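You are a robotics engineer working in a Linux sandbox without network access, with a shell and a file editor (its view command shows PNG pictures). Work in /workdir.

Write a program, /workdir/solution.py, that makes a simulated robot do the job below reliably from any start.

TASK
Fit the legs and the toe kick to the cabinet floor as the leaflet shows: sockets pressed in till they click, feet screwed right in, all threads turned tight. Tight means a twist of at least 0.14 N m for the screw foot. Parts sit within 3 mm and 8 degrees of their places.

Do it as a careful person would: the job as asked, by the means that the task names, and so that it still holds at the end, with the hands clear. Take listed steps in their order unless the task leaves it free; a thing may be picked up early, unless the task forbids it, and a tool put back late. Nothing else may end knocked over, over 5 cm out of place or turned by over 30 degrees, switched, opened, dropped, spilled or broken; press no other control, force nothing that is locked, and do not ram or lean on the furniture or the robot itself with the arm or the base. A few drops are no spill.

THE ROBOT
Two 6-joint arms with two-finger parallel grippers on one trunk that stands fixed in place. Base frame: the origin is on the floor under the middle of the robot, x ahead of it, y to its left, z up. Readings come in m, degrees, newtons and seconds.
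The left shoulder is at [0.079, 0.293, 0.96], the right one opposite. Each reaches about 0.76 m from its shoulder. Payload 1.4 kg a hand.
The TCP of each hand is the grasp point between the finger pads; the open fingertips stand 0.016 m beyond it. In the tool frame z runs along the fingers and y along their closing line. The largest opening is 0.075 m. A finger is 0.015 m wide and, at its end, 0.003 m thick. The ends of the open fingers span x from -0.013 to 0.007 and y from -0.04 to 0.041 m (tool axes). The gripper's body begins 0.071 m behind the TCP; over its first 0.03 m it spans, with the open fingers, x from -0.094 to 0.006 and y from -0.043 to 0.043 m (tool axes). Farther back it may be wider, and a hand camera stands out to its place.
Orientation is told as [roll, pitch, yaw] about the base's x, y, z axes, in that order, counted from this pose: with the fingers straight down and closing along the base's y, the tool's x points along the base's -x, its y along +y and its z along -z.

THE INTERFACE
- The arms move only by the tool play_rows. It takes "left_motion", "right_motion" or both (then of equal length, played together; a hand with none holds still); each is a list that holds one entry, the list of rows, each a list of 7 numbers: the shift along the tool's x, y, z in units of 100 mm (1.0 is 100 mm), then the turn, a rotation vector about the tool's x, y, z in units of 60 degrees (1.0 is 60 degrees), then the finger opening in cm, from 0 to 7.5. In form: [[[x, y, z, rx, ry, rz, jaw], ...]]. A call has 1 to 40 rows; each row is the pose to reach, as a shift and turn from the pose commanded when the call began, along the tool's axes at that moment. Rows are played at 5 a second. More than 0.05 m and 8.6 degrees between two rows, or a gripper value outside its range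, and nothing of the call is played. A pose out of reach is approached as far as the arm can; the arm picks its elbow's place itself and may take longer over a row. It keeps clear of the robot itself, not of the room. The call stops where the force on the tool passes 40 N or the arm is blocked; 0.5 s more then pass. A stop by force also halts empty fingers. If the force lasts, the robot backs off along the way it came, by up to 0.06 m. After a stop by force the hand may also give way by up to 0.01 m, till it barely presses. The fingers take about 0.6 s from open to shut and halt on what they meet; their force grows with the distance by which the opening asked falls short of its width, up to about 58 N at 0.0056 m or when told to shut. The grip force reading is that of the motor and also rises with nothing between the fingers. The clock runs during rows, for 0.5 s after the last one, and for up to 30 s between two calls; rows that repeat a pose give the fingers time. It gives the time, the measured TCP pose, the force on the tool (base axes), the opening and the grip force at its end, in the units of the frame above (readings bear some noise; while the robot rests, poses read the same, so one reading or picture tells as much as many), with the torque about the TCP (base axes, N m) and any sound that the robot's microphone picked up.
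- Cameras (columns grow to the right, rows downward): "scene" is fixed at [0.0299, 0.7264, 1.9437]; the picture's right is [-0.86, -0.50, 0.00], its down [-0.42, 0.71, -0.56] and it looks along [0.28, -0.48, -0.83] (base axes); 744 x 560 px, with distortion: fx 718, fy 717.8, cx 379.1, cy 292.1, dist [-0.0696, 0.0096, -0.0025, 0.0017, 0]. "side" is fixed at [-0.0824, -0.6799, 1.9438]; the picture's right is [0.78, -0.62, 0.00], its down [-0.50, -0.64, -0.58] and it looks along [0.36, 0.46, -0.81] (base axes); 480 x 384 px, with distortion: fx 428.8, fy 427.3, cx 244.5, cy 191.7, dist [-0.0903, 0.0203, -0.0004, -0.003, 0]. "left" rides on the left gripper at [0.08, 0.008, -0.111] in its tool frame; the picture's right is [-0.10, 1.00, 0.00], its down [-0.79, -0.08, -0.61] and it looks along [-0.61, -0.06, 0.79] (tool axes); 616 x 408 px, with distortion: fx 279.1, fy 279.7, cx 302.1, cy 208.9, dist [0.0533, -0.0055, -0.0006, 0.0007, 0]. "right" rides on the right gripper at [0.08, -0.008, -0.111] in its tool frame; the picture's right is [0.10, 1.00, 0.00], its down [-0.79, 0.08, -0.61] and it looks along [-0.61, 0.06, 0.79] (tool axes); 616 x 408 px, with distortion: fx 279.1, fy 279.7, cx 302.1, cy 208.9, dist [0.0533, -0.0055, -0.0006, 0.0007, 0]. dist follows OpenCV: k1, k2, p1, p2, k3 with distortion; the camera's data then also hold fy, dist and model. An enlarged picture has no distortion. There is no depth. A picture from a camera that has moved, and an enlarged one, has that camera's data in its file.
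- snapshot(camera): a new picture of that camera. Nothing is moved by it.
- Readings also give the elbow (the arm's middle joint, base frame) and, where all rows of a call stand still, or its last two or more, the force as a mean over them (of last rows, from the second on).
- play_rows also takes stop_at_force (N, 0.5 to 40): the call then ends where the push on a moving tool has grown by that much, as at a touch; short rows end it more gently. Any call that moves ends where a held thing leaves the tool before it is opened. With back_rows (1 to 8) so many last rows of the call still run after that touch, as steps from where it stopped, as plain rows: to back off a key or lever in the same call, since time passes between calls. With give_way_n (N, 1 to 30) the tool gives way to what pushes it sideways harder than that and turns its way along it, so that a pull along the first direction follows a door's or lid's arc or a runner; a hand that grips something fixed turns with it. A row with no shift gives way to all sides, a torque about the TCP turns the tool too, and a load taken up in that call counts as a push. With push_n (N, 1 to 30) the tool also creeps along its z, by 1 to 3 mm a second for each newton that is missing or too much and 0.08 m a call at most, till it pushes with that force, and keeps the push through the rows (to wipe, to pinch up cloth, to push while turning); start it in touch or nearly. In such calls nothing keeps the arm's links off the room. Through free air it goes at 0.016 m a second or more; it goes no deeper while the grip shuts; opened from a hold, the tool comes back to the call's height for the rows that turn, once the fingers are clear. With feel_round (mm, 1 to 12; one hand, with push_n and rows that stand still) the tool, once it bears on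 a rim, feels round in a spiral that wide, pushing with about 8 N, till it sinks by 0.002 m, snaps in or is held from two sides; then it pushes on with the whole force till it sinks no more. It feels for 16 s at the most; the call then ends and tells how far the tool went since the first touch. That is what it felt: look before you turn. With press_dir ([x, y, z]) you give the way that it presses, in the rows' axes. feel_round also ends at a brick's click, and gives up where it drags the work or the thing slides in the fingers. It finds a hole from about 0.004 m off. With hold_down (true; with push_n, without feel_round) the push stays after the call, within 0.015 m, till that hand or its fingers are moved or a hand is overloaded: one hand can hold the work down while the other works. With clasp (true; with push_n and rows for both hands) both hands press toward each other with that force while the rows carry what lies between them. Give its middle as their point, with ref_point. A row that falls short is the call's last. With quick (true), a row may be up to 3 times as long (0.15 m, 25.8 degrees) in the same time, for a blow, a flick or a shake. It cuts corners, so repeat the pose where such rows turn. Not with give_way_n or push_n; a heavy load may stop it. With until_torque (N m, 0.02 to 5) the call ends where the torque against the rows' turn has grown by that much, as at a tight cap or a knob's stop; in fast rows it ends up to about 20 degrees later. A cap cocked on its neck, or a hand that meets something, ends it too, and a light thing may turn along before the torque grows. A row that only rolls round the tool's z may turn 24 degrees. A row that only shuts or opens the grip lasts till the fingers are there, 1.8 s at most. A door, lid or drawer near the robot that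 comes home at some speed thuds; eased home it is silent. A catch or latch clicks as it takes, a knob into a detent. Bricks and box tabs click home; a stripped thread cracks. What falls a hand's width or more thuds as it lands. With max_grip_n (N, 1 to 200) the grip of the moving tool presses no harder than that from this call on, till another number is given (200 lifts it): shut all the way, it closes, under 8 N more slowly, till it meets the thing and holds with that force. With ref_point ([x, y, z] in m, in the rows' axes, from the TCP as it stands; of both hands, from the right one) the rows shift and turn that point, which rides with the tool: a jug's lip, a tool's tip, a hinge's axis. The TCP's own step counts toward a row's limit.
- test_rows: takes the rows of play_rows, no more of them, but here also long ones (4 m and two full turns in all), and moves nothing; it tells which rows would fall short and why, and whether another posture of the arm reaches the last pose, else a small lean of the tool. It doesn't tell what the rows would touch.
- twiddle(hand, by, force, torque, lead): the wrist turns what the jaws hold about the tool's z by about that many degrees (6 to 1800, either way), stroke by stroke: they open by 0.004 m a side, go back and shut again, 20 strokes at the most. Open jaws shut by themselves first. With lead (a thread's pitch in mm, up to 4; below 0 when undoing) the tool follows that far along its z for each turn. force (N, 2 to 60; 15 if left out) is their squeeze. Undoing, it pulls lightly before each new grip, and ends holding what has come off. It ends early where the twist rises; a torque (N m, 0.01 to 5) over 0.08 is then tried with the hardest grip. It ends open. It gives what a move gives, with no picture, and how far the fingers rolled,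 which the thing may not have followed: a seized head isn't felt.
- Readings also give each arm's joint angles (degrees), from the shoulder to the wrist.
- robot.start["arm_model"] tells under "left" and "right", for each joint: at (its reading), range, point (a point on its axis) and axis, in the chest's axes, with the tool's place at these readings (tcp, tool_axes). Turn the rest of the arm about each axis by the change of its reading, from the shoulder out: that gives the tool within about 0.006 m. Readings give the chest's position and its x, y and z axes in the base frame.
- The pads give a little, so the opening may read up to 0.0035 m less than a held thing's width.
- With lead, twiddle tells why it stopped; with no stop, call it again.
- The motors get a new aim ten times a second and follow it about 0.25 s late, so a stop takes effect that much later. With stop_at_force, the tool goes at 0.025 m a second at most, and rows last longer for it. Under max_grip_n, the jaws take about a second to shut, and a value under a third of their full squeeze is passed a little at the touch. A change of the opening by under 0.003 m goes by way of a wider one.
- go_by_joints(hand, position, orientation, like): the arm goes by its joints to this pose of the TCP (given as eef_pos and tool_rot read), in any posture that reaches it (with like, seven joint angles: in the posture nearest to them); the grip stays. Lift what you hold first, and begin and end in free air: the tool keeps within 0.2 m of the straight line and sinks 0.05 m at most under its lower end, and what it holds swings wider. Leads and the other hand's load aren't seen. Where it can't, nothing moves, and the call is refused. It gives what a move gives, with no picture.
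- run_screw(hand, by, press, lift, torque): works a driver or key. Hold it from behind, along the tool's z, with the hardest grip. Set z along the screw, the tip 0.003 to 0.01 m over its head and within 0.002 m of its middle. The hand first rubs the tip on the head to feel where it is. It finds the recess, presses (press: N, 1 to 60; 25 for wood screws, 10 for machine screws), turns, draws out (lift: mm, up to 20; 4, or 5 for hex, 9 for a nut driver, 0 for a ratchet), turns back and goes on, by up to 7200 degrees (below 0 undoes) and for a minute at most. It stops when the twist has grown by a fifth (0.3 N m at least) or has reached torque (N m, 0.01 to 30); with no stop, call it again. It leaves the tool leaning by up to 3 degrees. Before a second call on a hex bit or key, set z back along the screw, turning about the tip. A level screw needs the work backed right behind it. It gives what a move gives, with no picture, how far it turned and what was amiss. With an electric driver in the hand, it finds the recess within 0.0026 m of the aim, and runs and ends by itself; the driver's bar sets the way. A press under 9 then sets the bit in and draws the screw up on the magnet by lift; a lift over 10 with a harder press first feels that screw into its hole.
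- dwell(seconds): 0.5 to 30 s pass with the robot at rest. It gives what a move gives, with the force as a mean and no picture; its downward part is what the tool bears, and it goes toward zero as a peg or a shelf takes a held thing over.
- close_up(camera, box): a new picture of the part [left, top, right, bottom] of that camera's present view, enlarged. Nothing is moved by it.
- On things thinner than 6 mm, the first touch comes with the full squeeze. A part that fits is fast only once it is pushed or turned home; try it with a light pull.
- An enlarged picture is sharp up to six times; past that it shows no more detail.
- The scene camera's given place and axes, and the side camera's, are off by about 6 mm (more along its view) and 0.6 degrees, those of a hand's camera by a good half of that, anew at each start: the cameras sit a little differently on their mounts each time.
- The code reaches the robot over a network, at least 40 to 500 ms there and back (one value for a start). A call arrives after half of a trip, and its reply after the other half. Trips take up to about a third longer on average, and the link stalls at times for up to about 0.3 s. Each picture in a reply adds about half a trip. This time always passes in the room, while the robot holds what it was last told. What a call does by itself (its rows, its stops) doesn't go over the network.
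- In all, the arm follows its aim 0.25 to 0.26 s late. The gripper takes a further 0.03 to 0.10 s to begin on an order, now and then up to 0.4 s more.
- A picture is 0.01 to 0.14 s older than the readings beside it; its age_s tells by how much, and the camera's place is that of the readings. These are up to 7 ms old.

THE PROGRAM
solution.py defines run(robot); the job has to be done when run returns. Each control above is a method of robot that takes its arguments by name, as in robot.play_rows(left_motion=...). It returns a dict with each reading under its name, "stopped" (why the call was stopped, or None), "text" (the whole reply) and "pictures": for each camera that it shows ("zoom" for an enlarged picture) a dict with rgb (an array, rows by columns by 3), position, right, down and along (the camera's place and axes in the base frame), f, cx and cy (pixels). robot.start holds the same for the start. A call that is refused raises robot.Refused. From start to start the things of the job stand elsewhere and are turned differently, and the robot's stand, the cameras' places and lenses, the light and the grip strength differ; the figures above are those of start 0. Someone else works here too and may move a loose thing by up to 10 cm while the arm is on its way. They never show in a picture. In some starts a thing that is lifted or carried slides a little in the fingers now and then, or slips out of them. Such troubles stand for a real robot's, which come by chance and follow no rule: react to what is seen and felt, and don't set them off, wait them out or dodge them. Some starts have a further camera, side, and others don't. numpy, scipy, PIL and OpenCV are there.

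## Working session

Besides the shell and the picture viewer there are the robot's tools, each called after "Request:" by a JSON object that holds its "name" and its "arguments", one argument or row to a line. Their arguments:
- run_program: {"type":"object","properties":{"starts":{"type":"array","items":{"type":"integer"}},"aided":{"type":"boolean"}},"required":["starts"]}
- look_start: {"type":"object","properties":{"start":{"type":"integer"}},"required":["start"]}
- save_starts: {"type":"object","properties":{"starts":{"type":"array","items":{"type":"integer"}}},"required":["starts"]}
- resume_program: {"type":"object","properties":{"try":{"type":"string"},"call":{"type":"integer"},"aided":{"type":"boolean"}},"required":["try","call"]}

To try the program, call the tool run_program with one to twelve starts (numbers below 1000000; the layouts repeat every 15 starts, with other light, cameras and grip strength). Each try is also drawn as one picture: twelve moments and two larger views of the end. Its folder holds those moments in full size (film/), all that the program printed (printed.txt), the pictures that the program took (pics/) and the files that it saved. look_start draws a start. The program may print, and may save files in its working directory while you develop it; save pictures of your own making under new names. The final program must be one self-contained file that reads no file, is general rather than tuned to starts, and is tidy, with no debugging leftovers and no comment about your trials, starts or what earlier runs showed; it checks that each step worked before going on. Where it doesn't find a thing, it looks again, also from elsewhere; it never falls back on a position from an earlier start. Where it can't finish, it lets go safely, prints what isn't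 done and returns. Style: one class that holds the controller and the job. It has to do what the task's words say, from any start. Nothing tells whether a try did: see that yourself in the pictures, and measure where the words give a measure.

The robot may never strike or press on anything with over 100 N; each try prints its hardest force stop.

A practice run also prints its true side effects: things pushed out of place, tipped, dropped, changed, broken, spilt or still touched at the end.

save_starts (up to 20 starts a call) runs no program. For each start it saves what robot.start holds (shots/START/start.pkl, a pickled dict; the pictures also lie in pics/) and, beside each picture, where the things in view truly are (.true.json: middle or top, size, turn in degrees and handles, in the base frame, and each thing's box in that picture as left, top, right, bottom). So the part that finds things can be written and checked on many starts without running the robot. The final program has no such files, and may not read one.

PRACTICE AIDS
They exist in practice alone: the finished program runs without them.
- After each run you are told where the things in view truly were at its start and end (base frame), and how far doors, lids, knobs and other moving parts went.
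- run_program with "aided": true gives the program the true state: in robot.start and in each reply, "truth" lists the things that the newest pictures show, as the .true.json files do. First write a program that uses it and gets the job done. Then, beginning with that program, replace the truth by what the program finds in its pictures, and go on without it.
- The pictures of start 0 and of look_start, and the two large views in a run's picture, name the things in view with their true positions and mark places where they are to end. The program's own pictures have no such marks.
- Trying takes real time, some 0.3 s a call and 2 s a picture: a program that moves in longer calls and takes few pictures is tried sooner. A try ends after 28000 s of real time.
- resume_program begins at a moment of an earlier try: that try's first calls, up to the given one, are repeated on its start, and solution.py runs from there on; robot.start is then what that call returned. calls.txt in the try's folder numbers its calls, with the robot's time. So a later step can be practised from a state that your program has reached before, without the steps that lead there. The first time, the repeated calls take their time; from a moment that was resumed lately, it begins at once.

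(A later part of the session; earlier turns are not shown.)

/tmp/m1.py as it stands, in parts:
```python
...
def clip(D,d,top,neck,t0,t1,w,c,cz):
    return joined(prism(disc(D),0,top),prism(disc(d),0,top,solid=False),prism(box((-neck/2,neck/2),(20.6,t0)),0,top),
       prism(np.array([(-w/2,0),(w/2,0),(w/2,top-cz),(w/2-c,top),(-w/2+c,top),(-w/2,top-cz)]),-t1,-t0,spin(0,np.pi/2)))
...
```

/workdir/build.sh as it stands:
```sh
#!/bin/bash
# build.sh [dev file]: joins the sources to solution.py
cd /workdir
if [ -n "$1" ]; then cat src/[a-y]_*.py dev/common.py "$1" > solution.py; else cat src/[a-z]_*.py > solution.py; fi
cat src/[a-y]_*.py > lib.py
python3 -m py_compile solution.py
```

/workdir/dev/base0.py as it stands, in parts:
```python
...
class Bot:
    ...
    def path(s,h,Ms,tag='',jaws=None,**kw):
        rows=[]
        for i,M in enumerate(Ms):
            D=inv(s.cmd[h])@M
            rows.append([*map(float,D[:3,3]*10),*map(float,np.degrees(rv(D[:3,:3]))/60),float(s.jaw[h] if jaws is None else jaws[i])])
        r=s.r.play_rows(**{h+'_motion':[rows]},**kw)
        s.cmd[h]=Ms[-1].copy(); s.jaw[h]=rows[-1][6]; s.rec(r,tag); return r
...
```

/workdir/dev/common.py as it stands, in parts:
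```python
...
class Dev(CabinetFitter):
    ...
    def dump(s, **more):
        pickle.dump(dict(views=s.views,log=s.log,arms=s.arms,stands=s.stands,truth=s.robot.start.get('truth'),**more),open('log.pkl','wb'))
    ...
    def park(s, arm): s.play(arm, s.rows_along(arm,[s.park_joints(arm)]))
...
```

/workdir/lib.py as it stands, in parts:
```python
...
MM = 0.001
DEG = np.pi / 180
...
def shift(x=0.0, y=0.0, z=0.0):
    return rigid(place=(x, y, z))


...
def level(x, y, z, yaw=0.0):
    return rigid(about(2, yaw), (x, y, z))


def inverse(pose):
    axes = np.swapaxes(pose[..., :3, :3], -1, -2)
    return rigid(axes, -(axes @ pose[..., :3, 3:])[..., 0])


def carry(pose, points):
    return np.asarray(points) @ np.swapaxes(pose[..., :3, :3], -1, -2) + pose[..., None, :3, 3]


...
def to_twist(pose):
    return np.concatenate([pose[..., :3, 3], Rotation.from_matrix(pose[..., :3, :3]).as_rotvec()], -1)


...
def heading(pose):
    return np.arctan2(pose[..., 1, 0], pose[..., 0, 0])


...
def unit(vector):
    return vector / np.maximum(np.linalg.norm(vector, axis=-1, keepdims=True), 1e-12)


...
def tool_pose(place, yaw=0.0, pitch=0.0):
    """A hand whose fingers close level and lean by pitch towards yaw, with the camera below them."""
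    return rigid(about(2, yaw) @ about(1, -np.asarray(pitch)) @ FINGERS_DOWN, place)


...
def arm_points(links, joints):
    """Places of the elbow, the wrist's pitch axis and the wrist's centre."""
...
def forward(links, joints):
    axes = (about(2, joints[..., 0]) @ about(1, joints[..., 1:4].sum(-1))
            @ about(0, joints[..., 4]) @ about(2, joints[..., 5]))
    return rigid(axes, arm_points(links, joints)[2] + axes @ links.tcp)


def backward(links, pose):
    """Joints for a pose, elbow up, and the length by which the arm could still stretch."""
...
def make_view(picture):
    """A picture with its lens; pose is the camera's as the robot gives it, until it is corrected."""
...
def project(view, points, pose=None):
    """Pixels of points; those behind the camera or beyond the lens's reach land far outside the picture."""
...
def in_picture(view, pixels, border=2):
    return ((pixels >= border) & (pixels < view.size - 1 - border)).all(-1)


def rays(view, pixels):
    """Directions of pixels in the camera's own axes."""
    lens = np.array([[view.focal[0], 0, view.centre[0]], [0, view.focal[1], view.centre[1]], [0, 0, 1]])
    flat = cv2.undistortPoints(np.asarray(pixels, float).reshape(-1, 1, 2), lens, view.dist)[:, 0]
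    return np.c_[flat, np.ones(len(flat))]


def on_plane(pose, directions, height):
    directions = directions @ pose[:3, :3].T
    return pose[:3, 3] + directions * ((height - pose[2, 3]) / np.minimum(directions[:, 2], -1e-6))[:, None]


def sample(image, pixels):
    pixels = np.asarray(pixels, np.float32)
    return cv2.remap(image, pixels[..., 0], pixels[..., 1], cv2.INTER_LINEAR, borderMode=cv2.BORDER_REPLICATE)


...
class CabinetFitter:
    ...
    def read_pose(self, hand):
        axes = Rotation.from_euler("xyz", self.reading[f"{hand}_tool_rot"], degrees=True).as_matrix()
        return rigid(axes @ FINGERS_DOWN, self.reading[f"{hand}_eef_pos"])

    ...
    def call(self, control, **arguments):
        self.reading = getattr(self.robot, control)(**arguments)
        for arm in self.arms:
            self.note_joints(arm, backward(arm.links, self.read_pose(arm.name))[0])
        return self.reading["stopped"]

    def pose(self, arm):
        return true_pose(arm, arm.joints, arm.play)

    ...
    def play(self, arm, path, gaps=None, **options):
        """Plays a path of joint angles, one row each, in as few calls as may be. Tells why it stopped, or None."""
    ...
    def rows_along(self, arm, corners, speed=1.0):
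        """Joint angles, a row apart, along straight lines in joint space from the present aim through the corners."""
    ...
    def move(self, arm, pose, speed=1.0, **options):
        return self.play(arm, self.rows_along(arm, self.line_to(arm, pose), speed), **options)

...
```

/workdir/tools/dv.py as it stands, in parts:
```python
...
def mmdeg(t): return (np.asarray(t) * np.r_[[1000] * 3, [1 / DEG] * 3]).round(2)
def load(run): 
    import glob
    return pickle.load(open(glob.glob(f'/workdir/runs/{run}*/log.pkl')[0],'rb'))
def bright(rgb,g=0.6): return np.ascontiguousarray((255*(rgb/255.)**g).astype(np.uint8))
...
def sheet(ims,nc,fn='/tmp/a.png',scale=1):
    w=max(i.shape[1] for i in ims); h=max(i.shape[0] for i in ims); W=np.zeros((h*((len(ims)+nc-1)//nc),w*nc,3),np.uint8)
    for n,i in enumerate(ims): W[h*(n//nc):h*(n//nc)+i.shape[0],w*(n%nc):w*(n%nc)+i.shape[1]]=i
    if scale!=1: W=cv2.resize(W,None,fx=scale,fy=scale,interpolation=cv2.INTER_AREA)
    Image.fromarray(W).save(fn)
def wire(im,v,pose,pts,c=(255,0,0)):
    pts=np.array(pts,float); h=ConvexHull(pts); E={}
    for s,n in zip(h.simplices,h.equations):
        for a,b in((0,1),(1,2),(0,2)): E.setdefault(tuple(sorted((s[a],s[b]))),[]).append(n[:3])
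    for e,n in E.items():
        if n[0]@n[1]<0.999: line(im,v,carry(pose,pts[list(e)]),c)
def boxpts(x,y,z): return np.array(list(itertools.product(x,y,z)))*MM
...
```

View /tmp/a.png

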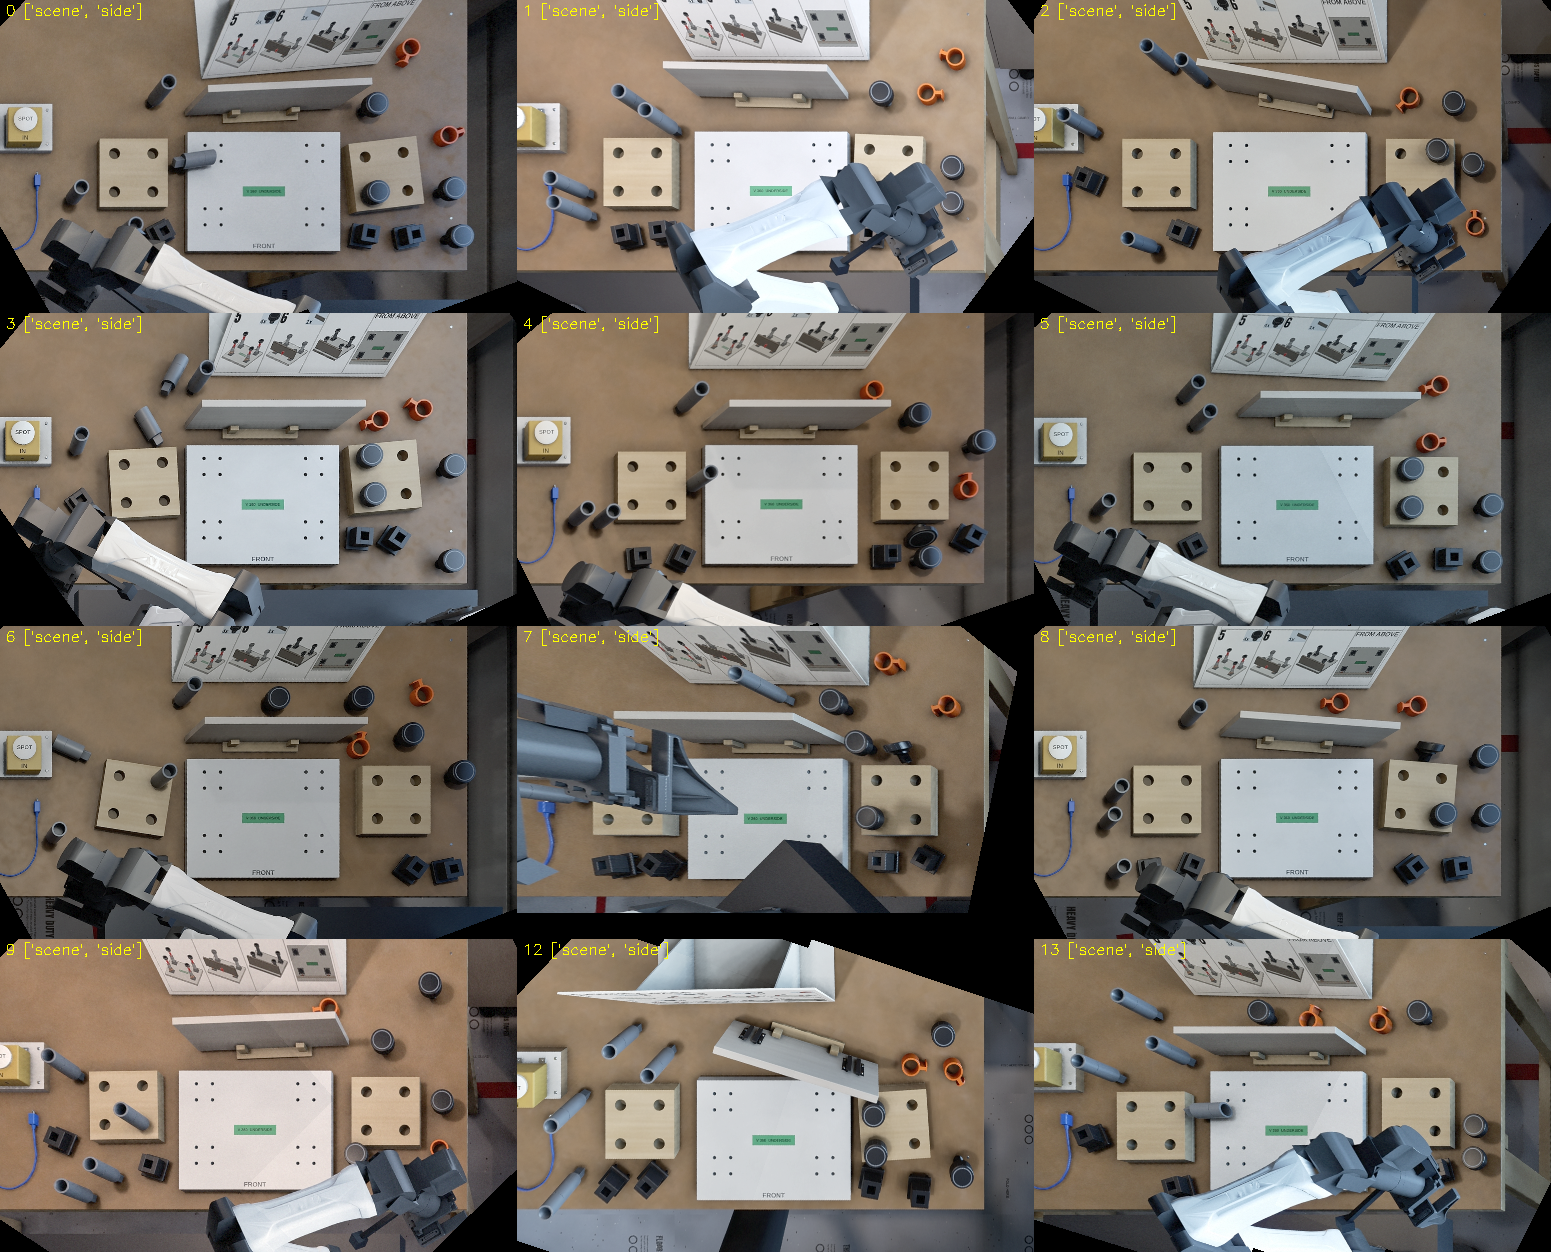

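```bash
cd /workdir && cat > dev/e8.py <<'E'
import re
def test(s,arm,poses):
    t=to_twist(inverse(forward(arm.links,arm.aim))@poses).reshape(-1,6)
    return s.robot.test_rows(**{arm.name+'_motion':[np.c_[t[:,:3]*10,t[:,3:]/(60*DEG),np.full(len(t),7.5)].tolist()]})['text']
def run(robot):
    s=Dev(robot); L,arm=s.arms; s.park(L); rng=np.random.default_rng(int(abs(robot.start['right_eef_pos'][0])*1e4)); out=[]
    s.play(arm,s.rows_along(arm,[backward(arm.links,tool_pose([0.40,-0.3,0.93]))[0]]))
    try:
        while len(out)<330:
            az=rng.uniform(-125,70)*DEG; z=rng.uniform(0.76,1.02); yaw=az+rng.uniform(-115,115)*DEG; pitch=rng.uniform(-35,50)*DEG; r1=rng.uniform(0.02,0.16)
            P=lambda r: tool_pose([0.06+r*np.cos(az),-0.3+r*np.sin(az),z],yaw,pitch)
            rs=np.arange(0.40,0.08,-0.01); poses=np.array([P(r) for r in rs]); q,st=backward(arm.links,poses)
            ok=((q>arm.links.limits[:,0]+DEG)&(q<arm.links.limits[:,1]-DEG)).all(1)&(st>0.003)
            if ok.sum()<8: continue
            a=ok.argmax(); b=a+np.r_[~ok[a:],True].argmax()
            if b-a<8: continue
            lead=forward(arm.links,np.linspace(arm.aim,q[a],8)[1:-1]); poses=poses[a:b]
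            out.append((len(lead),poses,test(s,arm,np.concatenate([lead,poses]))))
        print(out[0][2]); print(out[1][2])
        # what a call says when it falls short, and where the commanded pose is afterwards
        r=s.move(arm,s.arms[1].stand@tool_pose([0.15,-0.3,0.80])); print(r,s.reading['text']); print({k:v for k,v in s.reading.items() if k not in('pictures','truth','text')}.keys()); print(arm.aim/DEG,arm.joints/DEG)
        a=s.read_pose('right'); s.call('play_rows',right_motion=[[[0,0,0,0,0,0,7.5]]*3]); print(mmdeg(to_twist(inverse(a)@s.read_pose('right'))),s.reading['text'][:300])
    finally: s.dump(out=out)
E
./build.sh dev/e8.py
cat > /tmp/t.py <<'E'
import sys; sys.path.insert(0,'tools')
from dv import *
ims=[]
for n in (7,0):
  s=pickle.load(open(f'shots/{n}/start.pkl','rb'))
  for k in ('scene','side'):
    v=make_view(s['pictures'][k]); im=bright(v.rgb,0.5)
    wire(im,v,np.eye(4),boxpts((-100,120),(-390,390),(855,893)))
    print(n,k,v.pose[:3,3]); ims.append(cv2.resize(im,(744,560),interpolation=cv2.INTER_CUBIC))
sheet(ims,2)
E
python3 /tmp/t.py
```

```text
7 scene [ 0.1371 -1.1398  1.4802]
7 side [0.6108 0.6223 1.788 ]
0 scene [0.0299 0.7264 1.9437]
0 side [-0.0824 -0.6799  1.9438]
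```

Request:
{"name": "run_program", "arguments": {
  "starts": [0,1,2],
  "aided": true
}}

```text
start 0: the program ran to its end; ended at 35 s after 334 calls; force stops 0; side effects: none; picture: runs/014_start0/film.png
truly, at the start (base frame, m): leg tube middle [0.417, 0.432, 0.785], turned -178.0 degrees; leg tube middle [0.334, 0.312, 0.785], turned 158.0 degrees; leg tube middle [0.5, 0.156, 0.775], turned 9.0 degrees; leg tube middle [0.65, 0.239, 0.785], turned -56.0 degrees; toe kick clip middle [0.569, -0.467, 0.749], turned 17.0 degrees; toe kick clip middle [0.766, -0.366, 0.749], turned -111.0 degrees; toe kick middle [0.638, -0.019, 0.796], turned -87.0 degrees; leg socket middle [0.329, -0.257, 0.758], turned -100.0 degrees; screw foot middle [0.422, -0.265, 0.767], turned -83.0 degrees; leg socket middle [0.335, 0.223, 0.758], turned -62.0 degrees; screw foot middle [0.629, -0.267, 0.761], turned -59.0 degrees; leg socket middle [0.327, -0.362, 0.758], turned -79.0 degrees; screw foot middle [0.433, -0.447, 0.761], turned -29.0 degrees; leg socket middle [0.32, 0.435, 0.758], turned 139.0 degrees; screw foot middle [0.322, -0.464, 0.761], turned 142.0 degrees; holder block middle [0.475, 0.29, 0.752], turned -90.0 degrees
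truly, at the end (base frame, m): leg tube middle [0.417, 0.432, 0.785], turned -178.0 degrees; leg tube middle [0.334, 0.312, 0.785], turned 158.0 degrees; leg tube middle [0.5, 0.156, 0.775], turned 9.0 degrees; leg tube middle [0.65, 0.239, 0.785], turned -56.0 degrees; toe kick clip middle [0.569, -0.467, 0.749], turned 17.0 degrees; toe kick clip middle [0.766, -0.366, 0.749], turned -111.0 degrees; toe kick middle [0.638, -0.019, 0.796], turned -87.0 degrees; leg socket middle [0.329, -0.257, 0.758], turned -100.0 degrees; screw foot middle [0.422, -0.265, 0.767], turned -83.0 degrees; leg socket middle [0.335, 0.223, 0.758], turned -62.0 degrees; screw foot middle [0.629, -0.267, 0.761], turned -59.0 degrees; leg socket middle [0.327, -0.362, 0.758], turned -79.0 degrees; screw foot middle [0.433, -0.447, 0.761], turned -29.0 degrees; leg socket middle [0.32, 0.435, 0.758], turned 139.0 degrees; screw foot middle [0.322, -0.464, 0.761], turned 142.0 degrees; holder block middle [0.472, -0.304, 0.752], turned -83.0 degrees
right hand would fall short: row 34, 35, 36, 37 (row 34: the arm would meet the robot's body; short by 0.005 m and 0.0 degrees; no clear posture reaches the last pose from here)
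right hand would fall short: row 35, 36, 37, 38 (row 35: the arm would meet the robot's body; short by 0.011 m and 0.0 degrees; no clear posture reaches the last pose from here)
None time_s: 34.1
left_eef_pos: [0.1614, 0.4913, 0.9897]
left_tool_rot: [0.2, -9.9, 61.9]
left_force: [0.7, 0.3, 0.3]
left_torque: [0.01, -0.01, 0.01]
left_finger_gap: 0.0749
left_finger_force: 0.0
left_joint angles: [-61.9, -11.6, 0.0, 111.8, 69.9, 90.2, 0.0]
left_elbow: [0.0442, 0.271, 1.219]
right_eef_pos: [0.2348, -0.3017, 0.8434]
right_tool_rot: [-0.1, -0.7, 0.1]
right_force: [4.0, 0.4, 1.7]
right_torque: [0.05, 0.76, -0.04]
right_finger_gap: 0.0749
right_finger_force: 0.1
right_joint angles: [-0.3, -3.1, 0.0, 140.4, 42.0, 90.1, -0.4]
right_elbow: [0.066, -0.2999, 1.2241]
right hand out of reach, approached as far as the arm can: row 6 (row 6: the arm would meet the robot's body; short by 0.025 m and 0.0 degrees)
right joints allow a turn about the tool's z of: [130.0, -130.0]
chest position: [-0.0001, 0.0001, 0.9598]
chest axes: [[1.0, 0.0, 0.0], [0.0, 1.0, 0.0], [0.0, 0.0, 1.0]]
dict_keys(['stopped', 'time_s', 'left_eef_pos', 'left_tool_rot', 'left_force', 'left_torque', 'left_finger_gap', 'left_finger_force', 'left_joint angles', 'left_elbow', 'right_eef_pos', 'right_tool_rot', 'right_force', 'right_torque', 'right_finger_gap', 'right_finger_force', 'right_joint angles', 'right_elbow', 'right hand out of reach, approached as far as the arm can', "right joints allow a turn about the tool's z of", 'chest position', 'chest axes'])
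[ -0.0287 -14.8794 162.4919  32.3874  -0.      -0.0287] [ -0.371   -3.1105 140.3896  42.0201   0.0942  -0.471 ]
[ 0.1  0.  -0.   0.   0.   0. ] time_s: 35.3
left_eef_pos: [0.1614, 0.4913, 0.9897]
left_tool_rot: [0.2, -9.9, 61.9]
left_force: [0.6, -0.8, 1.1]
left_mean force: [0.18, 0.32, 0.51]
left_torque: [-0.01, 0.01, 0.0]
left_finger_gap: 0.0749
left_finger_force: 0.0
left_joint angles: [-61.9, -11.6, 0.0, 111.8, 69.9, 90.2, 0.0]
left_elb

start 1: the program ran to its end; ended at 83 s after 334 calls; force stops 0; side effects: none; picture: runs/014_start1/film.png
truly, at the start (base frame, m): leg tube middle [0.381, 0.374, 0.785], turned -94.0 degrees; leg tube middle [0.327, 0.367, 0.785], turned 7.0 degrees; leg tube middle [0.574, 0.223, 0.785], turned 175.0 degrees; leg tube middle [0.532, 0.164, 0.785], turned -171.0 degrees; toe kick clip middle [0.703, -0.497, 0.749], turned 161.0 degrees; toe kick clip middle [0.616, -0.446, 0.749], turned -1.0 degrees; toe kick middle [0.622, -0.068, 0.796], turned -91.0 degrees; leg socket middle [0.277, -0.309, 0.758], turned -94.0 degrees; screw foot middle [0.389, -0.302, 0.767], turned -92.0 degrees; leg socket middle [0.285, 0.183, 0.758], turned 7.0 degrees; screw foot middle [0.43, -0.504, 0.761], turned -1.0 degrees; leg socket middle [0.268, -0.403, 0.758], turned 86.0 degrees; screw foot middle [0.603, -0.338, 0.761], turned 154.0 degrees; leg socket middle [0.277, 0.269, 0.758], turned -78.0 degrees; screw foot middle [0.347, -0.503, 0.761], turned 42.0 degrees; holder block middle [0.425, 0.24, 0.752], turned -90.0 degrees
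truly, at the end (base frame, m): leg tube middle [0.381, 0.374, 0.785], turned -94.0 degrees; leg tube middle [0.327, 0.367, 0.785], turned 7.0 degrees; leg tube middle [0.574, 0.223, 0.785], turned 175.0 degrees; leg tube middle [0.532, 0.164, 0.785], turned -171.0 degrees; toe kick clip middle [0.703, -0.497, 0.749], turned 161.0 degrees; toe kick clip middle [0.616, -0.446, 0.749], turned -1.0 degrees; toe kick middle [0.622, -0.068, 0.796], turned -91.0 degrees; leg socket middle [0.277, -0.309, 0.758], turned -94.0 degrees; screw foot middle [0.389, -0.302, 0.767], turned -92.0 degrees; leg socket middle [0.285, 0.183, 0.758], turned 7.0 degrees; screw foot middle [0.43, -0.504, 0.761], turned -1.0 degrees; leg socket middle [0.268, -0.403, 0.758], turned 86.0 degrees; screw foot middle [0.603, -0.338, 0.761], turned 154.0 degrees; leg socket middle [0.277, 0.269, 0.758], turned -78.0 degrees; screw foot middle [0.347, -0.503, 0.761], turned 42.0 degrees; holder block middle [0.432, -0.349, 0.752], turned -92.0 degrees
every row is in reach
right hand would fall short: row 25, 26, 27, 28, 29, 30, 31, 32, 33, 34, 35, 36, 37, 38 (row 25: the arm would meet the robot's body; short by 0.01 m and 0.0 degrees; no clear posture reaches the last pose from here)
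None time_s: 82.0
left_eef_pos: [0.1612, 0.49, 0.9891]
left_tool_rot: [0.0, -9.8, 62.2]
left_force: [0.3, 0.5, 0.5]
left_torque: [-0.04, 0.0, 0.03]
left_finger_gap: 0.075
left_finger_force: 0.1
left_joint angles: [-62.0, -11.8, 0.0, 112.2, 69.8, 90.0, 0.2]
left_elbow: [0.044, 0.2701, 1.218]
right_eef_pos: [0.2288, -0.3005, 0.84]
right_tool_rot: [-0.1, 0.5, -0.1]
right_force: [2.9, -0.3, -1.1]
right_torque: [-0.02, 0.01, 0.0]
right_finger_gap: 0.075
right_finger_force: 0.0
right_joint angles: [-0.1, -2.7, 0.0, 141.2, 41.9, 90.1, -0.1]
right_elbow: [0.067, -0.3001, 1.224]
right hand out of reach, approached as far as the arm can: row 6 (row 6: the arm would meet the robot's body; short by 0.023 m and 0.0 degrees)
right joints allow a turn about the tool's z of: [130.0, -130.0]
chest position: [0.0, -0.0, 0.9599]
chest axes: [[1.0, 0.0, 0.0], [0.0, 1.0, 0.0], [0.0, 0.0, 1.0]]
dict_keys(['stopped', 'time_s', 'left_eef_pos', 'left_tool_rot', 'left_force', 'left_torque', 'left_finger_gap', 'left_finger_force', 'left_joint angles', 'left_elbow', 'right_eef_pos', 'right_tool_rot', 'right_force', 'right_torque', 'right_finger_gap', 'right_finger_force', 'right_joint angles', 'right_elbow', 'right hand out of reach, approached as far as the arm can', "right joints allow a turn about the tool's z of", 'chest position', 'chest axes'])
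[  0.0121 -14.9248 162.5054  32.4194  -0.       0.0121] [ -0.0697  -2.699  141.1762  42.0228   0.0997   0.0303]
[ 0.1 -0.2  0.1  0.   0.   0. ] time_s: 83.3
left_eef_pos: [0.1612, 0.49, 0.9891]
left_tool_rot: [0.0, -9.8, 62.2]
left_force: [0.5, 0.0, -0.1]
left_mean force: [0.21, 0.37, 0.11]
left_torque: [-0.01, 0.02, 0.03]
left_finger_gap: 0.075
left_finger_force: 0.1
left_joint angles: [-62.0, -11.8, 0.0, 112.2, 69.8, 90.0, 0.2]
left_elbow

start 2: the program ran to its end; ended at 37 s after 334 calls; force stops 0; side effects: none; picture: runs/014_start2/film.png
truly, at the start (base frame, m): leg tube middle [0.651, 0.087, 0.785], turned 50.0 degrees; leg tube middle [0.529, 0.349, 0.785], turned 47.0 degrees; leg tube middle [0.253, 0.206, 0.785], turned -112.0 degrees; leg tube middle [0.682, 0.164, 0.785], turned -117.0 degrees; toe kick clip middle [0.603, -0.398, 0.749], turned -136.0 degrees; toe kick clip middle [0.31, -0.559, 0.749], turned 91.0 degrees; toe kick middle [0.611, -0.134, 0.796], turned -100.0 degrees; leg socket middle [0.238, -0.392, 0.758], turned 20.0 degrees; screw foot middle [0.583, -0.512, 0.761], turned 40.0 degrees; leg socket middle [0.286, 0.134, 0.758], turned -112.0 degrees; screw foot middle [0.326, -0.385, 0.761], turned -137.0 degrees; leg socket middle [0.28, -0.475, 0.758], turned -90.0 degrees; screw foot middle [0.44, -0.556, 0.761], turned 76.0 degrees; leg socket middle [0.411, 0.355, 0.758], turned 67.0 degrees; screw foot middle [0.47, -0.475, 0.767], turned -90.0 degrees; holder block middle [0.425, 0.19, 0.752], turned -90.0 degrees
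truly, at the end (base frame, m): leg tube middle [0.651, 0.087, 0.785], turned 50.0 degrees; leg tube middle [0.529, 0.349, 0.785], turned 47.0 degrees; leg tube middle [0.253, 0.206, 0.785], turned -112.0 degrees; leg tube middle [0.682, 0.164, 0.785], turned -117.0 degrees; toe kick clip middle [0.603, -0.398, 0.749], turned -136.0 degrees; toe kick clip middle [0.31, -0.559, 0.749], turned 91.0 degrees; toe kick middle [0.611, -0.134, 0.796], turned -100.0 degrees; leg socket middle [0.238, -0.392, 0.758], turned 20.0 degrees; screw foot middle [0.583, -0.512, 0.761], turned 40.0 degrees; leg socket middle [0.286, 0.134, 0.758], turned -112.0 degrees; screw foot middle [0.326, -0.385, 0.761], turned -137.0 degrees; leg socket middle [0.28, -0.475, 0.758], turned -90.0 degrees; screw foot middle [0.44, -0.556, 0.761], turned 76.0 degrees; leg socket middle [0.411, 0.355, 0.758], turned 67.0 degrees; screw foot middle [0.47, -0.475, 0.767], turned -90.0 degrees; holder block middle [0.425, -0.43, 0.752], turned -90.0 degrees
right hand would fall short: row 37 (row 37: the arm would meet the robot's body; short by 0.007 m and 0.0 degrees; no clear posture reaches the last pose from here)
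right hand would fall short: row 29, 30, 31, 32, 33, 34, 35, 36, 37, 38 (row 29: the arm would meet the robot's body; short by 0.006 m and 0.0 degrees; no clear posture reaches the last pose from here)
None time_s: 35.4
left_eef_pos: [0.1619, 0.4889, 0.9874]
left_tool_rot: [0.2, -9.7, 61.9]
left_force: [0.6, 0.6, -0.2]
left_torque: [-0.01, 0.02, 0.04]
left_finger_gap: 0.075
left_finger_force: 0.1
left_joint angles: [-61.5, -11.8, 0.0, 112.5, 69.6, 90.3, 0.4]
left_elbow: [0.0439, 0.27, 1.2178]
right_eef_pos: [0.229, -0.2976, 0.8416]
right_tool_rot: [0.4, 0.6, 0.1]
right_force: [1.6, -0.8, 0.1]
right_torque: [0.04, 0.04, 0.01]
right_finger_gap: 0.075
right_finger_force: 0.2
right_joint angles: [0.4, -2.7, 0.0, 140.9, 42.5, 89.6, 0.3]
right_elbow: [0.0669, -0.3001, 1.224]
right hand out of reach, approached as far as the arm can: row 6 (row 6: the arm would meet the robot's body; short by 0.026 m and 0.0 degrees)
right joints allow a turn about the tool's z of: [130.0, -130.0]
chest position: [-0.0, -0.0, 0.9598]
chest axes: [[1.0, 0.0, 0.0], [0.0, 1.0, 0.0], [0.0, 0.0, 1.0]]
dict_keys(['stopped', 'time_s', 'left_eef_pos', 'left_tool_rot', 'left_force', 'left_torque', 'left_finger_gap', 'left_finger_force', 'left_joint angles', 'left_elbow', 'right_eef_pos', 'right_tool_rot', 'right_force', 'right_torque', 'right_finger_gap', 'right_finger_force', 'right_joint angles', 'right_elbow', 'right hand out of reach, approached as far as the arm can', "right joints allow a turn about the tool's z of", 'chest position', 'chest axes'])
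[ -0.0175 -14.9677 162.5046  32.4631  -0.      -0.0175] [  0.3409  -2.817  140.8466  42.5687  -0.4025   0.2409]
[ 0.   0.1 -0.4  0.  -0.1 -0. ] time_s: 36.6
left_eef_pos: [0.1619, 0.4889, 0.9874]
left_tool_rot: [0.2, -9.7, 61.9]
left_force: [0.1, 0.5, 1.3]
left_mean force: [0.77, 0.46, 0.52]
left_torque: [-0.01, 0.06, 0.02]
left_finger_gap: 0.075
left_finger_force: 0.0
left_joint angles: [-61.5, -11.8, 0.0, 112.5, 69.6, 90.3, 0.4]
left_elbo
```

View /tmp/a.png

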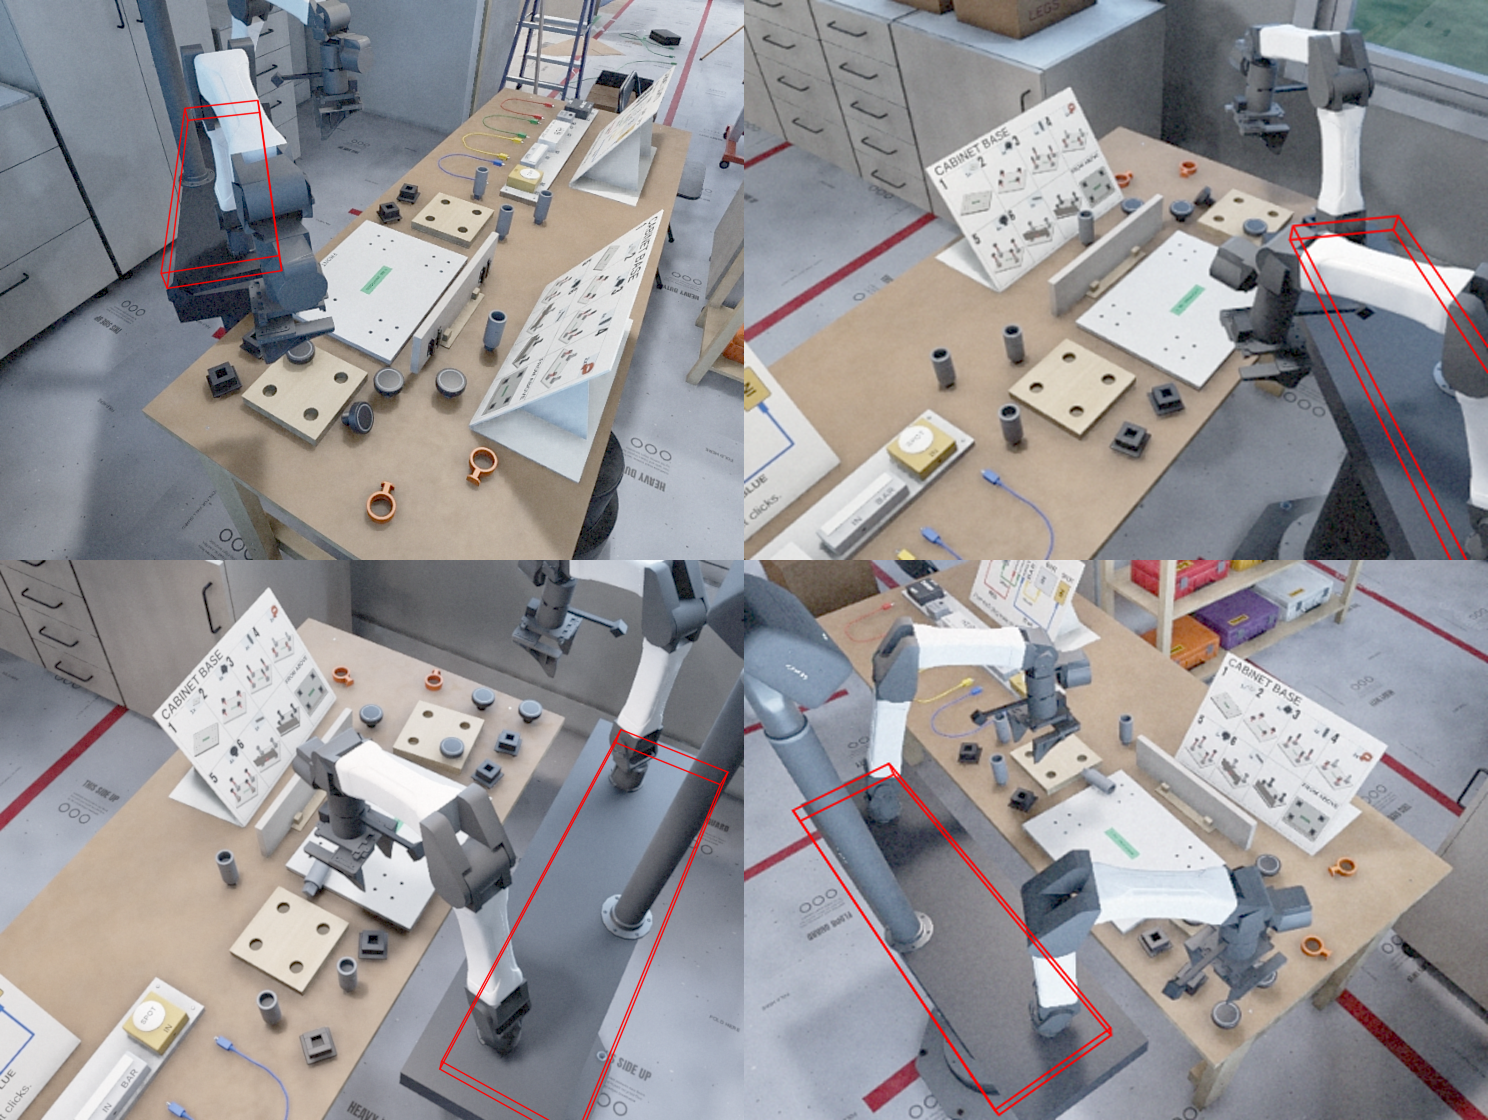

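```bash
cd /workdir
cat > /tmp/t.py <<'E'
import sys,re; sys.path.insert(0,'tools')
from dv import *
from collections import Counter
good=[];bad=[];why=Counter()
for n in range(3):
    L=load(f'014_start{n}'); arm=L['arms'][1]
    for k,poses,t in L['out']:
        m=re.search(r'\(row (\d+): ([^;]*);',t)
        if not m: good+=list(poses[-3:]); why['ok']+=1; continue
        i=int(m[1])-1-k; why[m[2]]+=1
        if i<1 or 'body' not in m[2]: why['early']+=1; continue
        good+=list(poses[max(0,i-3):i]); bad.append(poses[i])
print(why); good=np.array(good); bad=np.array(bad); pickle.dump((good,bad,arm),open('/tmp/gb.pkl','wb'))
print(arm.links, arm.mount.round(3))
s=pickle.load(open('shots/0/start.pkl','rb'))
v=make_view(s['pictures']['scene']); w=make_view(s['pictures']['side'])
for z in (0.86,0.88,0.893):
    print(z,on_plane(v.pose,rays(v,[(399,1077-560),(605,718-560)]),z).round(3),on_plane(w.pose,rays(w,(np.array([(1148-744,1043-560)])+.5)*[480/744,384/560]-.5),z).round(3))
E
python3 /tmp/t.py
```

```text
Counter({"the arm would meet the robot's body": 730, 'ok': 214, 'early': 60, 'joint 6 at its end (1 is at the shoulder)': 37, 'joint 4 at its end (1 is at the shoulder)': 7, 'joint 4, 6 at its end (1 is at the shoulder)': 2})
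namespace(base=array([ 0.06  , -0.3   ,  0.9598]), shoulder=np.float64(0.01994767000000003), upper=np.float64(0.2639655091105655), fore=np.float64(0.25223635741106), wrist=np.float64(0.07397083816385193), crank=np.float64(-0.24039707409133082), tcp=array([0.0439, 0.    , 0.1664]), limits=array([[-2.5831,  2.5831],
       [-1.5359,  2.0595],
       [ 0.0349,  3.0543],
       [-1.5359,  1.5359],
       [-1.5359,  1.5359],
       [-2.0595,  2.0595]])) [[ 0.097 -0.788 -0.609  0.081]
 [ 0.995  0.075  0.061 -0.008]
 [-0.003 -0.612  0.791 -0.111]
 [ 0.     0.     0.     1.   ]]
0.86 [[ 0.166  0.434  0.86 ]
 [ 0.162 -0.439  0.86 ]] [[ 0.158 -0.441  0.86 ]]
0.88 [[ 0.164  0.439  0.88 ]
 [ 0.159 -0.418  0.88 ]] [[ 0.154 -0.446  0.88 ]]
0.893 [[ 0.162  0.443  0.893]
 [ 0.158 -0.404  0.893]] [[ 0.151 -0.449  0.893]]
```

```bash
cd /workdir && cat > /tmp/t.py <<'E'
import sys,re; sys.path.insert(0,'tools')
from dv import *
good,bad,arm=pickle.load(open('/tmp/gb.pkl','rb')); links=arm.links
def grid(x,y,z,step=15):
    return np.array(list(itertools.product(*[np.linspace(a,b,1+int(np.ceil((b-a)/step))) for a,b in (x,y,z)])))
rings=[(16,-10,4,3),(5,-13,5,5.5),(-5,-16,6,8),(-20,-25,7,14),(-35,-35,7,20),(-52,-60,8,29),(-60,-100,8,29),(-71,-100,8,29)]
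fin=np.vstack([grid((a,b),(0,t),(z,z),16) for z,a,b,t in rings]); 
fingers=np.vstack([fin+[0,37.5,0],(fin+[0,37.5,0])*[1,-1,1]])
body=grid((-94,6),(-43,43),(-101,-71),30)
parts={'fing':np.c_[fingers,np.zeros(len(fingers))],'body':np.c_[body,np.zeros(len(body))],'cyl':np.array([(-44,0,z,29) for z in (-110,-130,-150,-166)]),
 'cam':np.c_[carry(arm.mount,grid((-13,13),(-13,13),(-26,0),30)*MM)/MM,np.zeros(8)],'brk':np.array([(x,0,-124,8) for x in (0,25,50,75)])}
def sd_box(p,lo,hi):
    d=np.maximum(lo-p,p-hi); return np.linalg.norm(np.maximum(d,0),axis=-1)+np.minimum(d.max(-1),0)
def seg(p,a,b):
    a,b=a[:,None],b[:,None]; t=np.clip(((p-a)*(b-a)).sum(-1)/((b-a)**2).sum(-1),0,1); return np.linalg.norm(p-a-t[...,None]*(b-a),axis=-1)
def feats(P,z0=0.82,z1=0.86):
    q=backward(links,P)[0]; el,wp,wc=arm_points(links,q); sh=links.base+links.shoulder*np.c_[np.cos(q[:,0]),np.sin(q[:,0]),0*q[:,0]]
    F={}
    for k,c in parts.items():
        p=carry(P,c[:,:3]*MM); r=c[:,3]*MM
        F['slab',k]=(sd_box(p,np.array([-0.16,-0.44,z0]),np.array([0.16,0.44,z1]))-r).min(1)
        F['col',k]=(seg(p,np.tile(links.base-[0,0,0.1],(len(P),1)),np.tile(links.base,(len(P),1)))-r).min(1)
        F['up',k]=(seg(p,sh,el)-r).min(1); F['fore',k]=(seg(p,el,wp)-r).min(1)
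    return F
for z0,z1 in ((0.82,0.86),(0.83,0.87),(0.82,0.88),(0.84,0.88),(0.80,0.86),(0.84,0.86)):
    G=feats(good,z0,z1); B=feats(bad,z0,z1); lim={k:np.percentile(G[k],0.3) for k in G}
    m=np.min([B[k]-lim[k] for k in B],0); print(z0,z1,np.percentile(m*1000,[5,25,50,75,90,97,100]).round(1),{k[1]:round(lim[k]*1000) for k in lim if k[0]=='slab'})
G=feats(good); B=feats(bad); lim={k:np.percentile(G[k],0.3) for k in G}; K=list(B); w=np.argmin([B[k]-lim[k] for k in K],0)
for i,k in enumerate(K): print(k,round(lim[k]*1000),(w==i).sum(),np.percentile(B[k][w==i]*1000,[10,50,90,100]).round(0) if (w==i).any() else '')
E
python3 /tmp/t.py
```

```text
0.82 0.86 [-8.8 -3.6  0.9  1.3  1.3  1.3  1.3] {'fing': -10, 'body': 0, 'cyl': 20, 'cam': -9, 'brk': -16}
0.83 0.87 [-8.7 -3.4  1.   1.3  1.3  1.3  1.3] {'fing': -11, 'body': -2, 'cyl': 14, 'cam': -12, 'brk': -10}
0.82 0.88 [-8.8 -2.   1.2  1.3  1.3  1.3  1.3] {'fing': -19, 'body': -5, 'cyl': 9, 'cam': -21, 'brk': -16}
0.84 0.88 [-8.8 -2.   1.2  1.3  1.3  1.3  1.3] {'fing': -19, 'body': -3, 'cyl': 9, 'cam': -17, 'brk': -9}
0.8 0.86 [-8.9 -3.4  1.2  1.3  1.3  1.3  1.3] {'fing': -10, 'body': 0, 'cyl': 20, 'cam': -16, 'brk': -22}
0.84 0.86 [-8.7 -2.3  1.1  1.3  1.3  1.3  1.3] {'fing': -8, 'body': 1, 'cyl': 20, 'cam': -5, 'brk': -9}
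('slab', 'fing') -10 83 [-17. -12.  -9.  -9.]
('col', 'fing') 55 13 [45. 49. 52. 55.]
('up', 'fing') 41 135 [34. 37. 41. 42.]
('fore', 'fing') 140 0 
('slab', 'body') 0 13 [-9. -5. -2.  1.]
('col', 'body') 65 9 [45. 56. 62. 65.]
('up', 'body') 48 8 [34. 41. 48. 49.]
('fore', 'body') 114 0 
('slab', 'cyl') 20 4 [-6. -2.  9. 14.]
('col', 'cyl') 96 1 [81. 81. 81. 81.]
('up', 'cyl') 79 7 [65. 74. 78. 79.]
('fore', 'cyl') 44 354 [45. 45. 45. 45.]
('slab', 'cam') -9 23 [-17. -12.  -8.  -8.]
('col', 'cam') 49 22 [37. 45. 49. 50.]
('up', 'cam') 32 25 [25. 30. 33. 33.]
('fore', 'cam') 77 0 
('slab', 'brk') -16 0 
('col', 'brk') 62 6 [49. 55. 57. 58.]
('up', 'brk') 50 13 [43. 45. 49. 50.]
('fore', 'brk') 89 0 
```

```bash
cd /workdir && python3 - <<'E'
src=open('/tmp/t.py').read().split("for z0,z1 in")[0]
exec(src)
from scipy.optimize import differential_evolution
C=np.vstack(list(parts.values())); lab=np.concatenate([[k]*len(c) for k,c in parts.items()]); r=C[:,3]*MM
def pre(P):
    q=backward(links,P)[0]; el,wp,wc=arm_points(links,q); sh=links.base+links.shoulder*np.c_[np.cos(q[:,0]),np.sin(q[:,0]),0*q[:,0]]
    p=carry(P,C[:,:3]*MM)
    return p,(seg(p,np.tile(links.base-[0,0,0.1],(len(P),1)),np.tile(links.base,(len(P),1)))-r).min(1),(seg(p,sh,el)-r).min(1),q
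G=pre(good);B=pre(bad)
def cl(D,x):
    s=(sd_box(D[0],np.array([-0.16,-x[1],x[2]]),np.array([x[0],x[1],x[3]]))-r)
    return np.stack([s.min(1)-x[6],D[1]-x[4],D[2]-x[5]]),s.argmin(1)
def cost(x):
    g=cl(G,x)[0].min(0); b=cl(B,x)[0].min(0); return np.clip(-g,0,0.02).sum()*0.5+np.clip(b,0,0.02).sum()
from scipy.optimize import minimize
f=minimize(cost,[0.16,0.44,0.82,0.855,0.055,0.045,0.003],method='Powell',options=dict(maxiter=4,xtol=1e-3)); x=f.x; print(x,f.fun)
g,gi=cl(G,x); b,bi=cl(B,x)
print('good',np.percentile(g.min(0)*1000,[0,1,3,10,25]).round(1),'bad',np.percentile(b.min(0)*1000,[10,50,75,90,97,99,100]).round(1))
for i in np.argsort(-b.min(0))[:14]: print('bad',(b[:,i]*1000).round(),lab[bi[i]],bad[i,:3,3].round(3),(B[3][i]/DEG).round())
for i in np.argsort(g.min(0))[:8]: print('good',(g[:,i]*1000).round(),lab[gi[i]],C[gi[i]],good[i,:3,3].round(3),(G[3][i]/DEG).round())
E
```

```text
[0.1588 0.4291 0.7907 0.8601 0.0454 0.0421 0.0018] 0.9654725357717608
good [-36.3  -8.9  -3.6   0.3   4.7] bad [-9.7 -4.  -1.1  1.6  6.1 13.2 60.9]
bad [ 61. 103.  88.] fing [ 0.145 -0.097  0.942] [100.  -2. 127.  67.  31. -66.]
bad [27. 28. 26.] fing [ 0.103 -0.199  0.908] [ 94.   2. 133.  74.  12. -21.]
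bad [25. 25. 30.] cam [ 0.232 -0.247  0.887] [ 44. -48. 161.  36.  39.  47.]
bad [25. 27. 30.] cam [ 0.222 -0.418  0.887] [-53. -49. 164.  24. -28. -28.]
bad [19. 24. 31.] cam [ 0.175 -0.488  0.843] [-62. -23. 159.  13.  -7. -11.]
bad [24. 31. 15.] fing [ 0.111 -0.192  0.902] [ 77. -25. 142.  63.  -0. -36.]
bad [14. 47. 36.] cam [ 0.206 -0.195  0.877] [ 67. -36. 159.  39.  46.  66.]
bad [24. 29. 13.] fing [ 0.051 -0.42   0.903] [-78. -22. 141.  65.   2. -36.]
bad [16. 15. 12.] fing [ 0.131 -0.229  0.897] [ 77.  -2. 138.  70.  12. -24.]
bad [11. 32. 15.] fing [ 0.059 -0.44   0.889] [-106.  -22.  143.   59.   -0.   54.]
bad [10. 27. 11.] fing [ 0.034 -0.437  0.888] [-96. -28. 145.  57.  -8. -58.]
bad [ 9. 46. 39.] fing [ 0.077 -0.429  0.89 ] [-56.   3. 134.  67.  13. -27.]
bad [13. 25.  9.] fing [ 0.051 -0.44   0.892] [-88. -29. 145.  65. -10. -96.]
bad [ 9. 87. 90.] fing [ 0.23  -0.195  0.811] [ 32.  -2. 147.  36. -14. -96.]
good [-36. 117. 119.] cam [ 107.9083    2.3647 -123.5811    0.    ] [-0.049 -0.514  0.78 ] [-128.    5.  154.    3.  -28.  -56.]
good [-36. 107. 109.] cam [ 107.9083    2.3647 -123.5811    0.    ] [-0.044 -0.505  0.78 ] [-129.    3.  156.    3.  -28.  -57.]
good [-36.  97.  99.] cam [ 107.9083    2.3647 -123.5811    0.    ] [-0.04  -0.496  0.78 ] [-129.    1.  158.    3.  -28.  -57.]
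good [-35. 107. 115.] brk [  75.    0. -124.    8.] [-0.028 -0.513  0.769] [-131.   11.  154.    5.  -39.  -74.]
good [-31.  99. 113.] cam [ 107.9083    2.3647 -123.5811    0.    ] [-0.005 -0.51   0.774] [-119.    7.  153.   11.  -29.  -73.]
good [-31. 117. 125.] cam [  87.4305    4.3187 -139.4821    0.    ] [-0.032 -0.522  0.769] [-130.   12.  152.    5.  -39.  -73.]
good [-30. 116. 113.] brk [  50.    0. -124.    8.] [-0.049 -0.514  0.765] [-139.   14.  159.  -10.  -46.  -67.]
good [-30. 125. 122.] brk [  50.    0. -124.    8.] [-0.054 -0.522  0.765] [-138.   16.  157.  -10.  -45.  -65.]
```

```bash
cd /workdir
cat > tools/truth.py <<'E'
import sys; sys.path.insert(0,'/workdir/tools')
from dv import *
RUNS=[f'013_start{n}' for n in (15,16,17,18,19,20,21,22,23,24,27,28)]
NAMES={'leg socket':'socket','leg tube':'tube','screw foot':'foot','toe kick clip':'clip','toe kick':'kick','holder block':'holder'}
def floor_guess(L):
    g=inverse(L['arms'][0].stand)
    if abs(heading(g))>0.5: return level(0.338,-0.368,0.74,-45*DEG)
    return level(round(g[0,3]/0.05)*0.05-0.003,round((g[1,3]+0.02)/0.05)*0.05-0.02,0.74)
def truths(L,key='truth'):
    F=inverse(floor_guess(L))
    return [(NAMES[t['name']],F@level(*t['centre'],t['yaw']*DEG),t['tilt']) for t in L[key] if t['name'] in NAMES]
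E
cat > /tmp/t.py <<'E'
import sys; sys.path.insert(0,'tools')
from truth import *
import matplotlib; matplotlib.use('Agg'); import matplotlib.pyplot as plt
fig,ax=plt.subplots(1,2,figsize=(15,7)); col=dict(socket='k',tube='b',foot='g',clip='r',holder='y',bench='orange',floor='c',kick='m')
for r in RUNS:
    L=load(r); T=truths(L); W={}
    pts=np.array([(x,y,0.018) for x in (-0.12,-0.04,0.04,0.1) for y in (-0.16,-0.07,0.07,0.16)])
    for v in L['views']:
        px=project(v,pts); ok=in_picture(v,px)
        if ok.sum()>8: W.setdefault(v.name,[]).append(np.median(sample(cv2.blur(v.rgb,(5,5)),px[ok][None])[0],0))
    print(r[-2:],{k:(np.median(w,0).astype(int).tolist(),int(np.ptp(np.array(w)[:,1]))) for k,w in W.items()})
    for v in L['views']:
        if v.tag not in('tile','survey') or v.name not in W: continue
        im=cv2.blur(v.rgb,(5,5)).astype(np.float32)/np.median(W[v.name],0).astype(np.float32)
        for k,P,t in T+[('bench',shift(0.2,0.45),0),('bench',shift(-0.1,-0.2),0),('bench',shift(0.14,0.0),0)]:
            p=P[:3,3]+(unit(v.pose[:3,3]-P[:3,3])*[1,1,0]*0.02 if k=='clip' else 0)
            px=project(v,p[None])
            if in_picture(v,px)[0]:
                c=sample(im,px[None])[0,0]+0.03; ax[0].plot(np.log(c[0]/c[2]),np.log(c[1]),'.',c=col[k],ms=4); ax[1].plot(np.log(c[0]/c[2]),np.log(c[0]/c[1]),'.',c=col[k],ms=4)
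plt.tight_layout(); plt.savefig('/tmp/a.png',dpi=75)
E
python3 /tmp/t.py
```

```text
Traceback (most recent call last):
  File "/tmp/t.py", line 3, in <module>
    import matplotlib; matplotlib.use('Agg'); import matplotlib.pyplot as plt
    ^^^^^^^^^^^^^^^^^
ModuleNotFoundError: No module named 'matplotlib'
```

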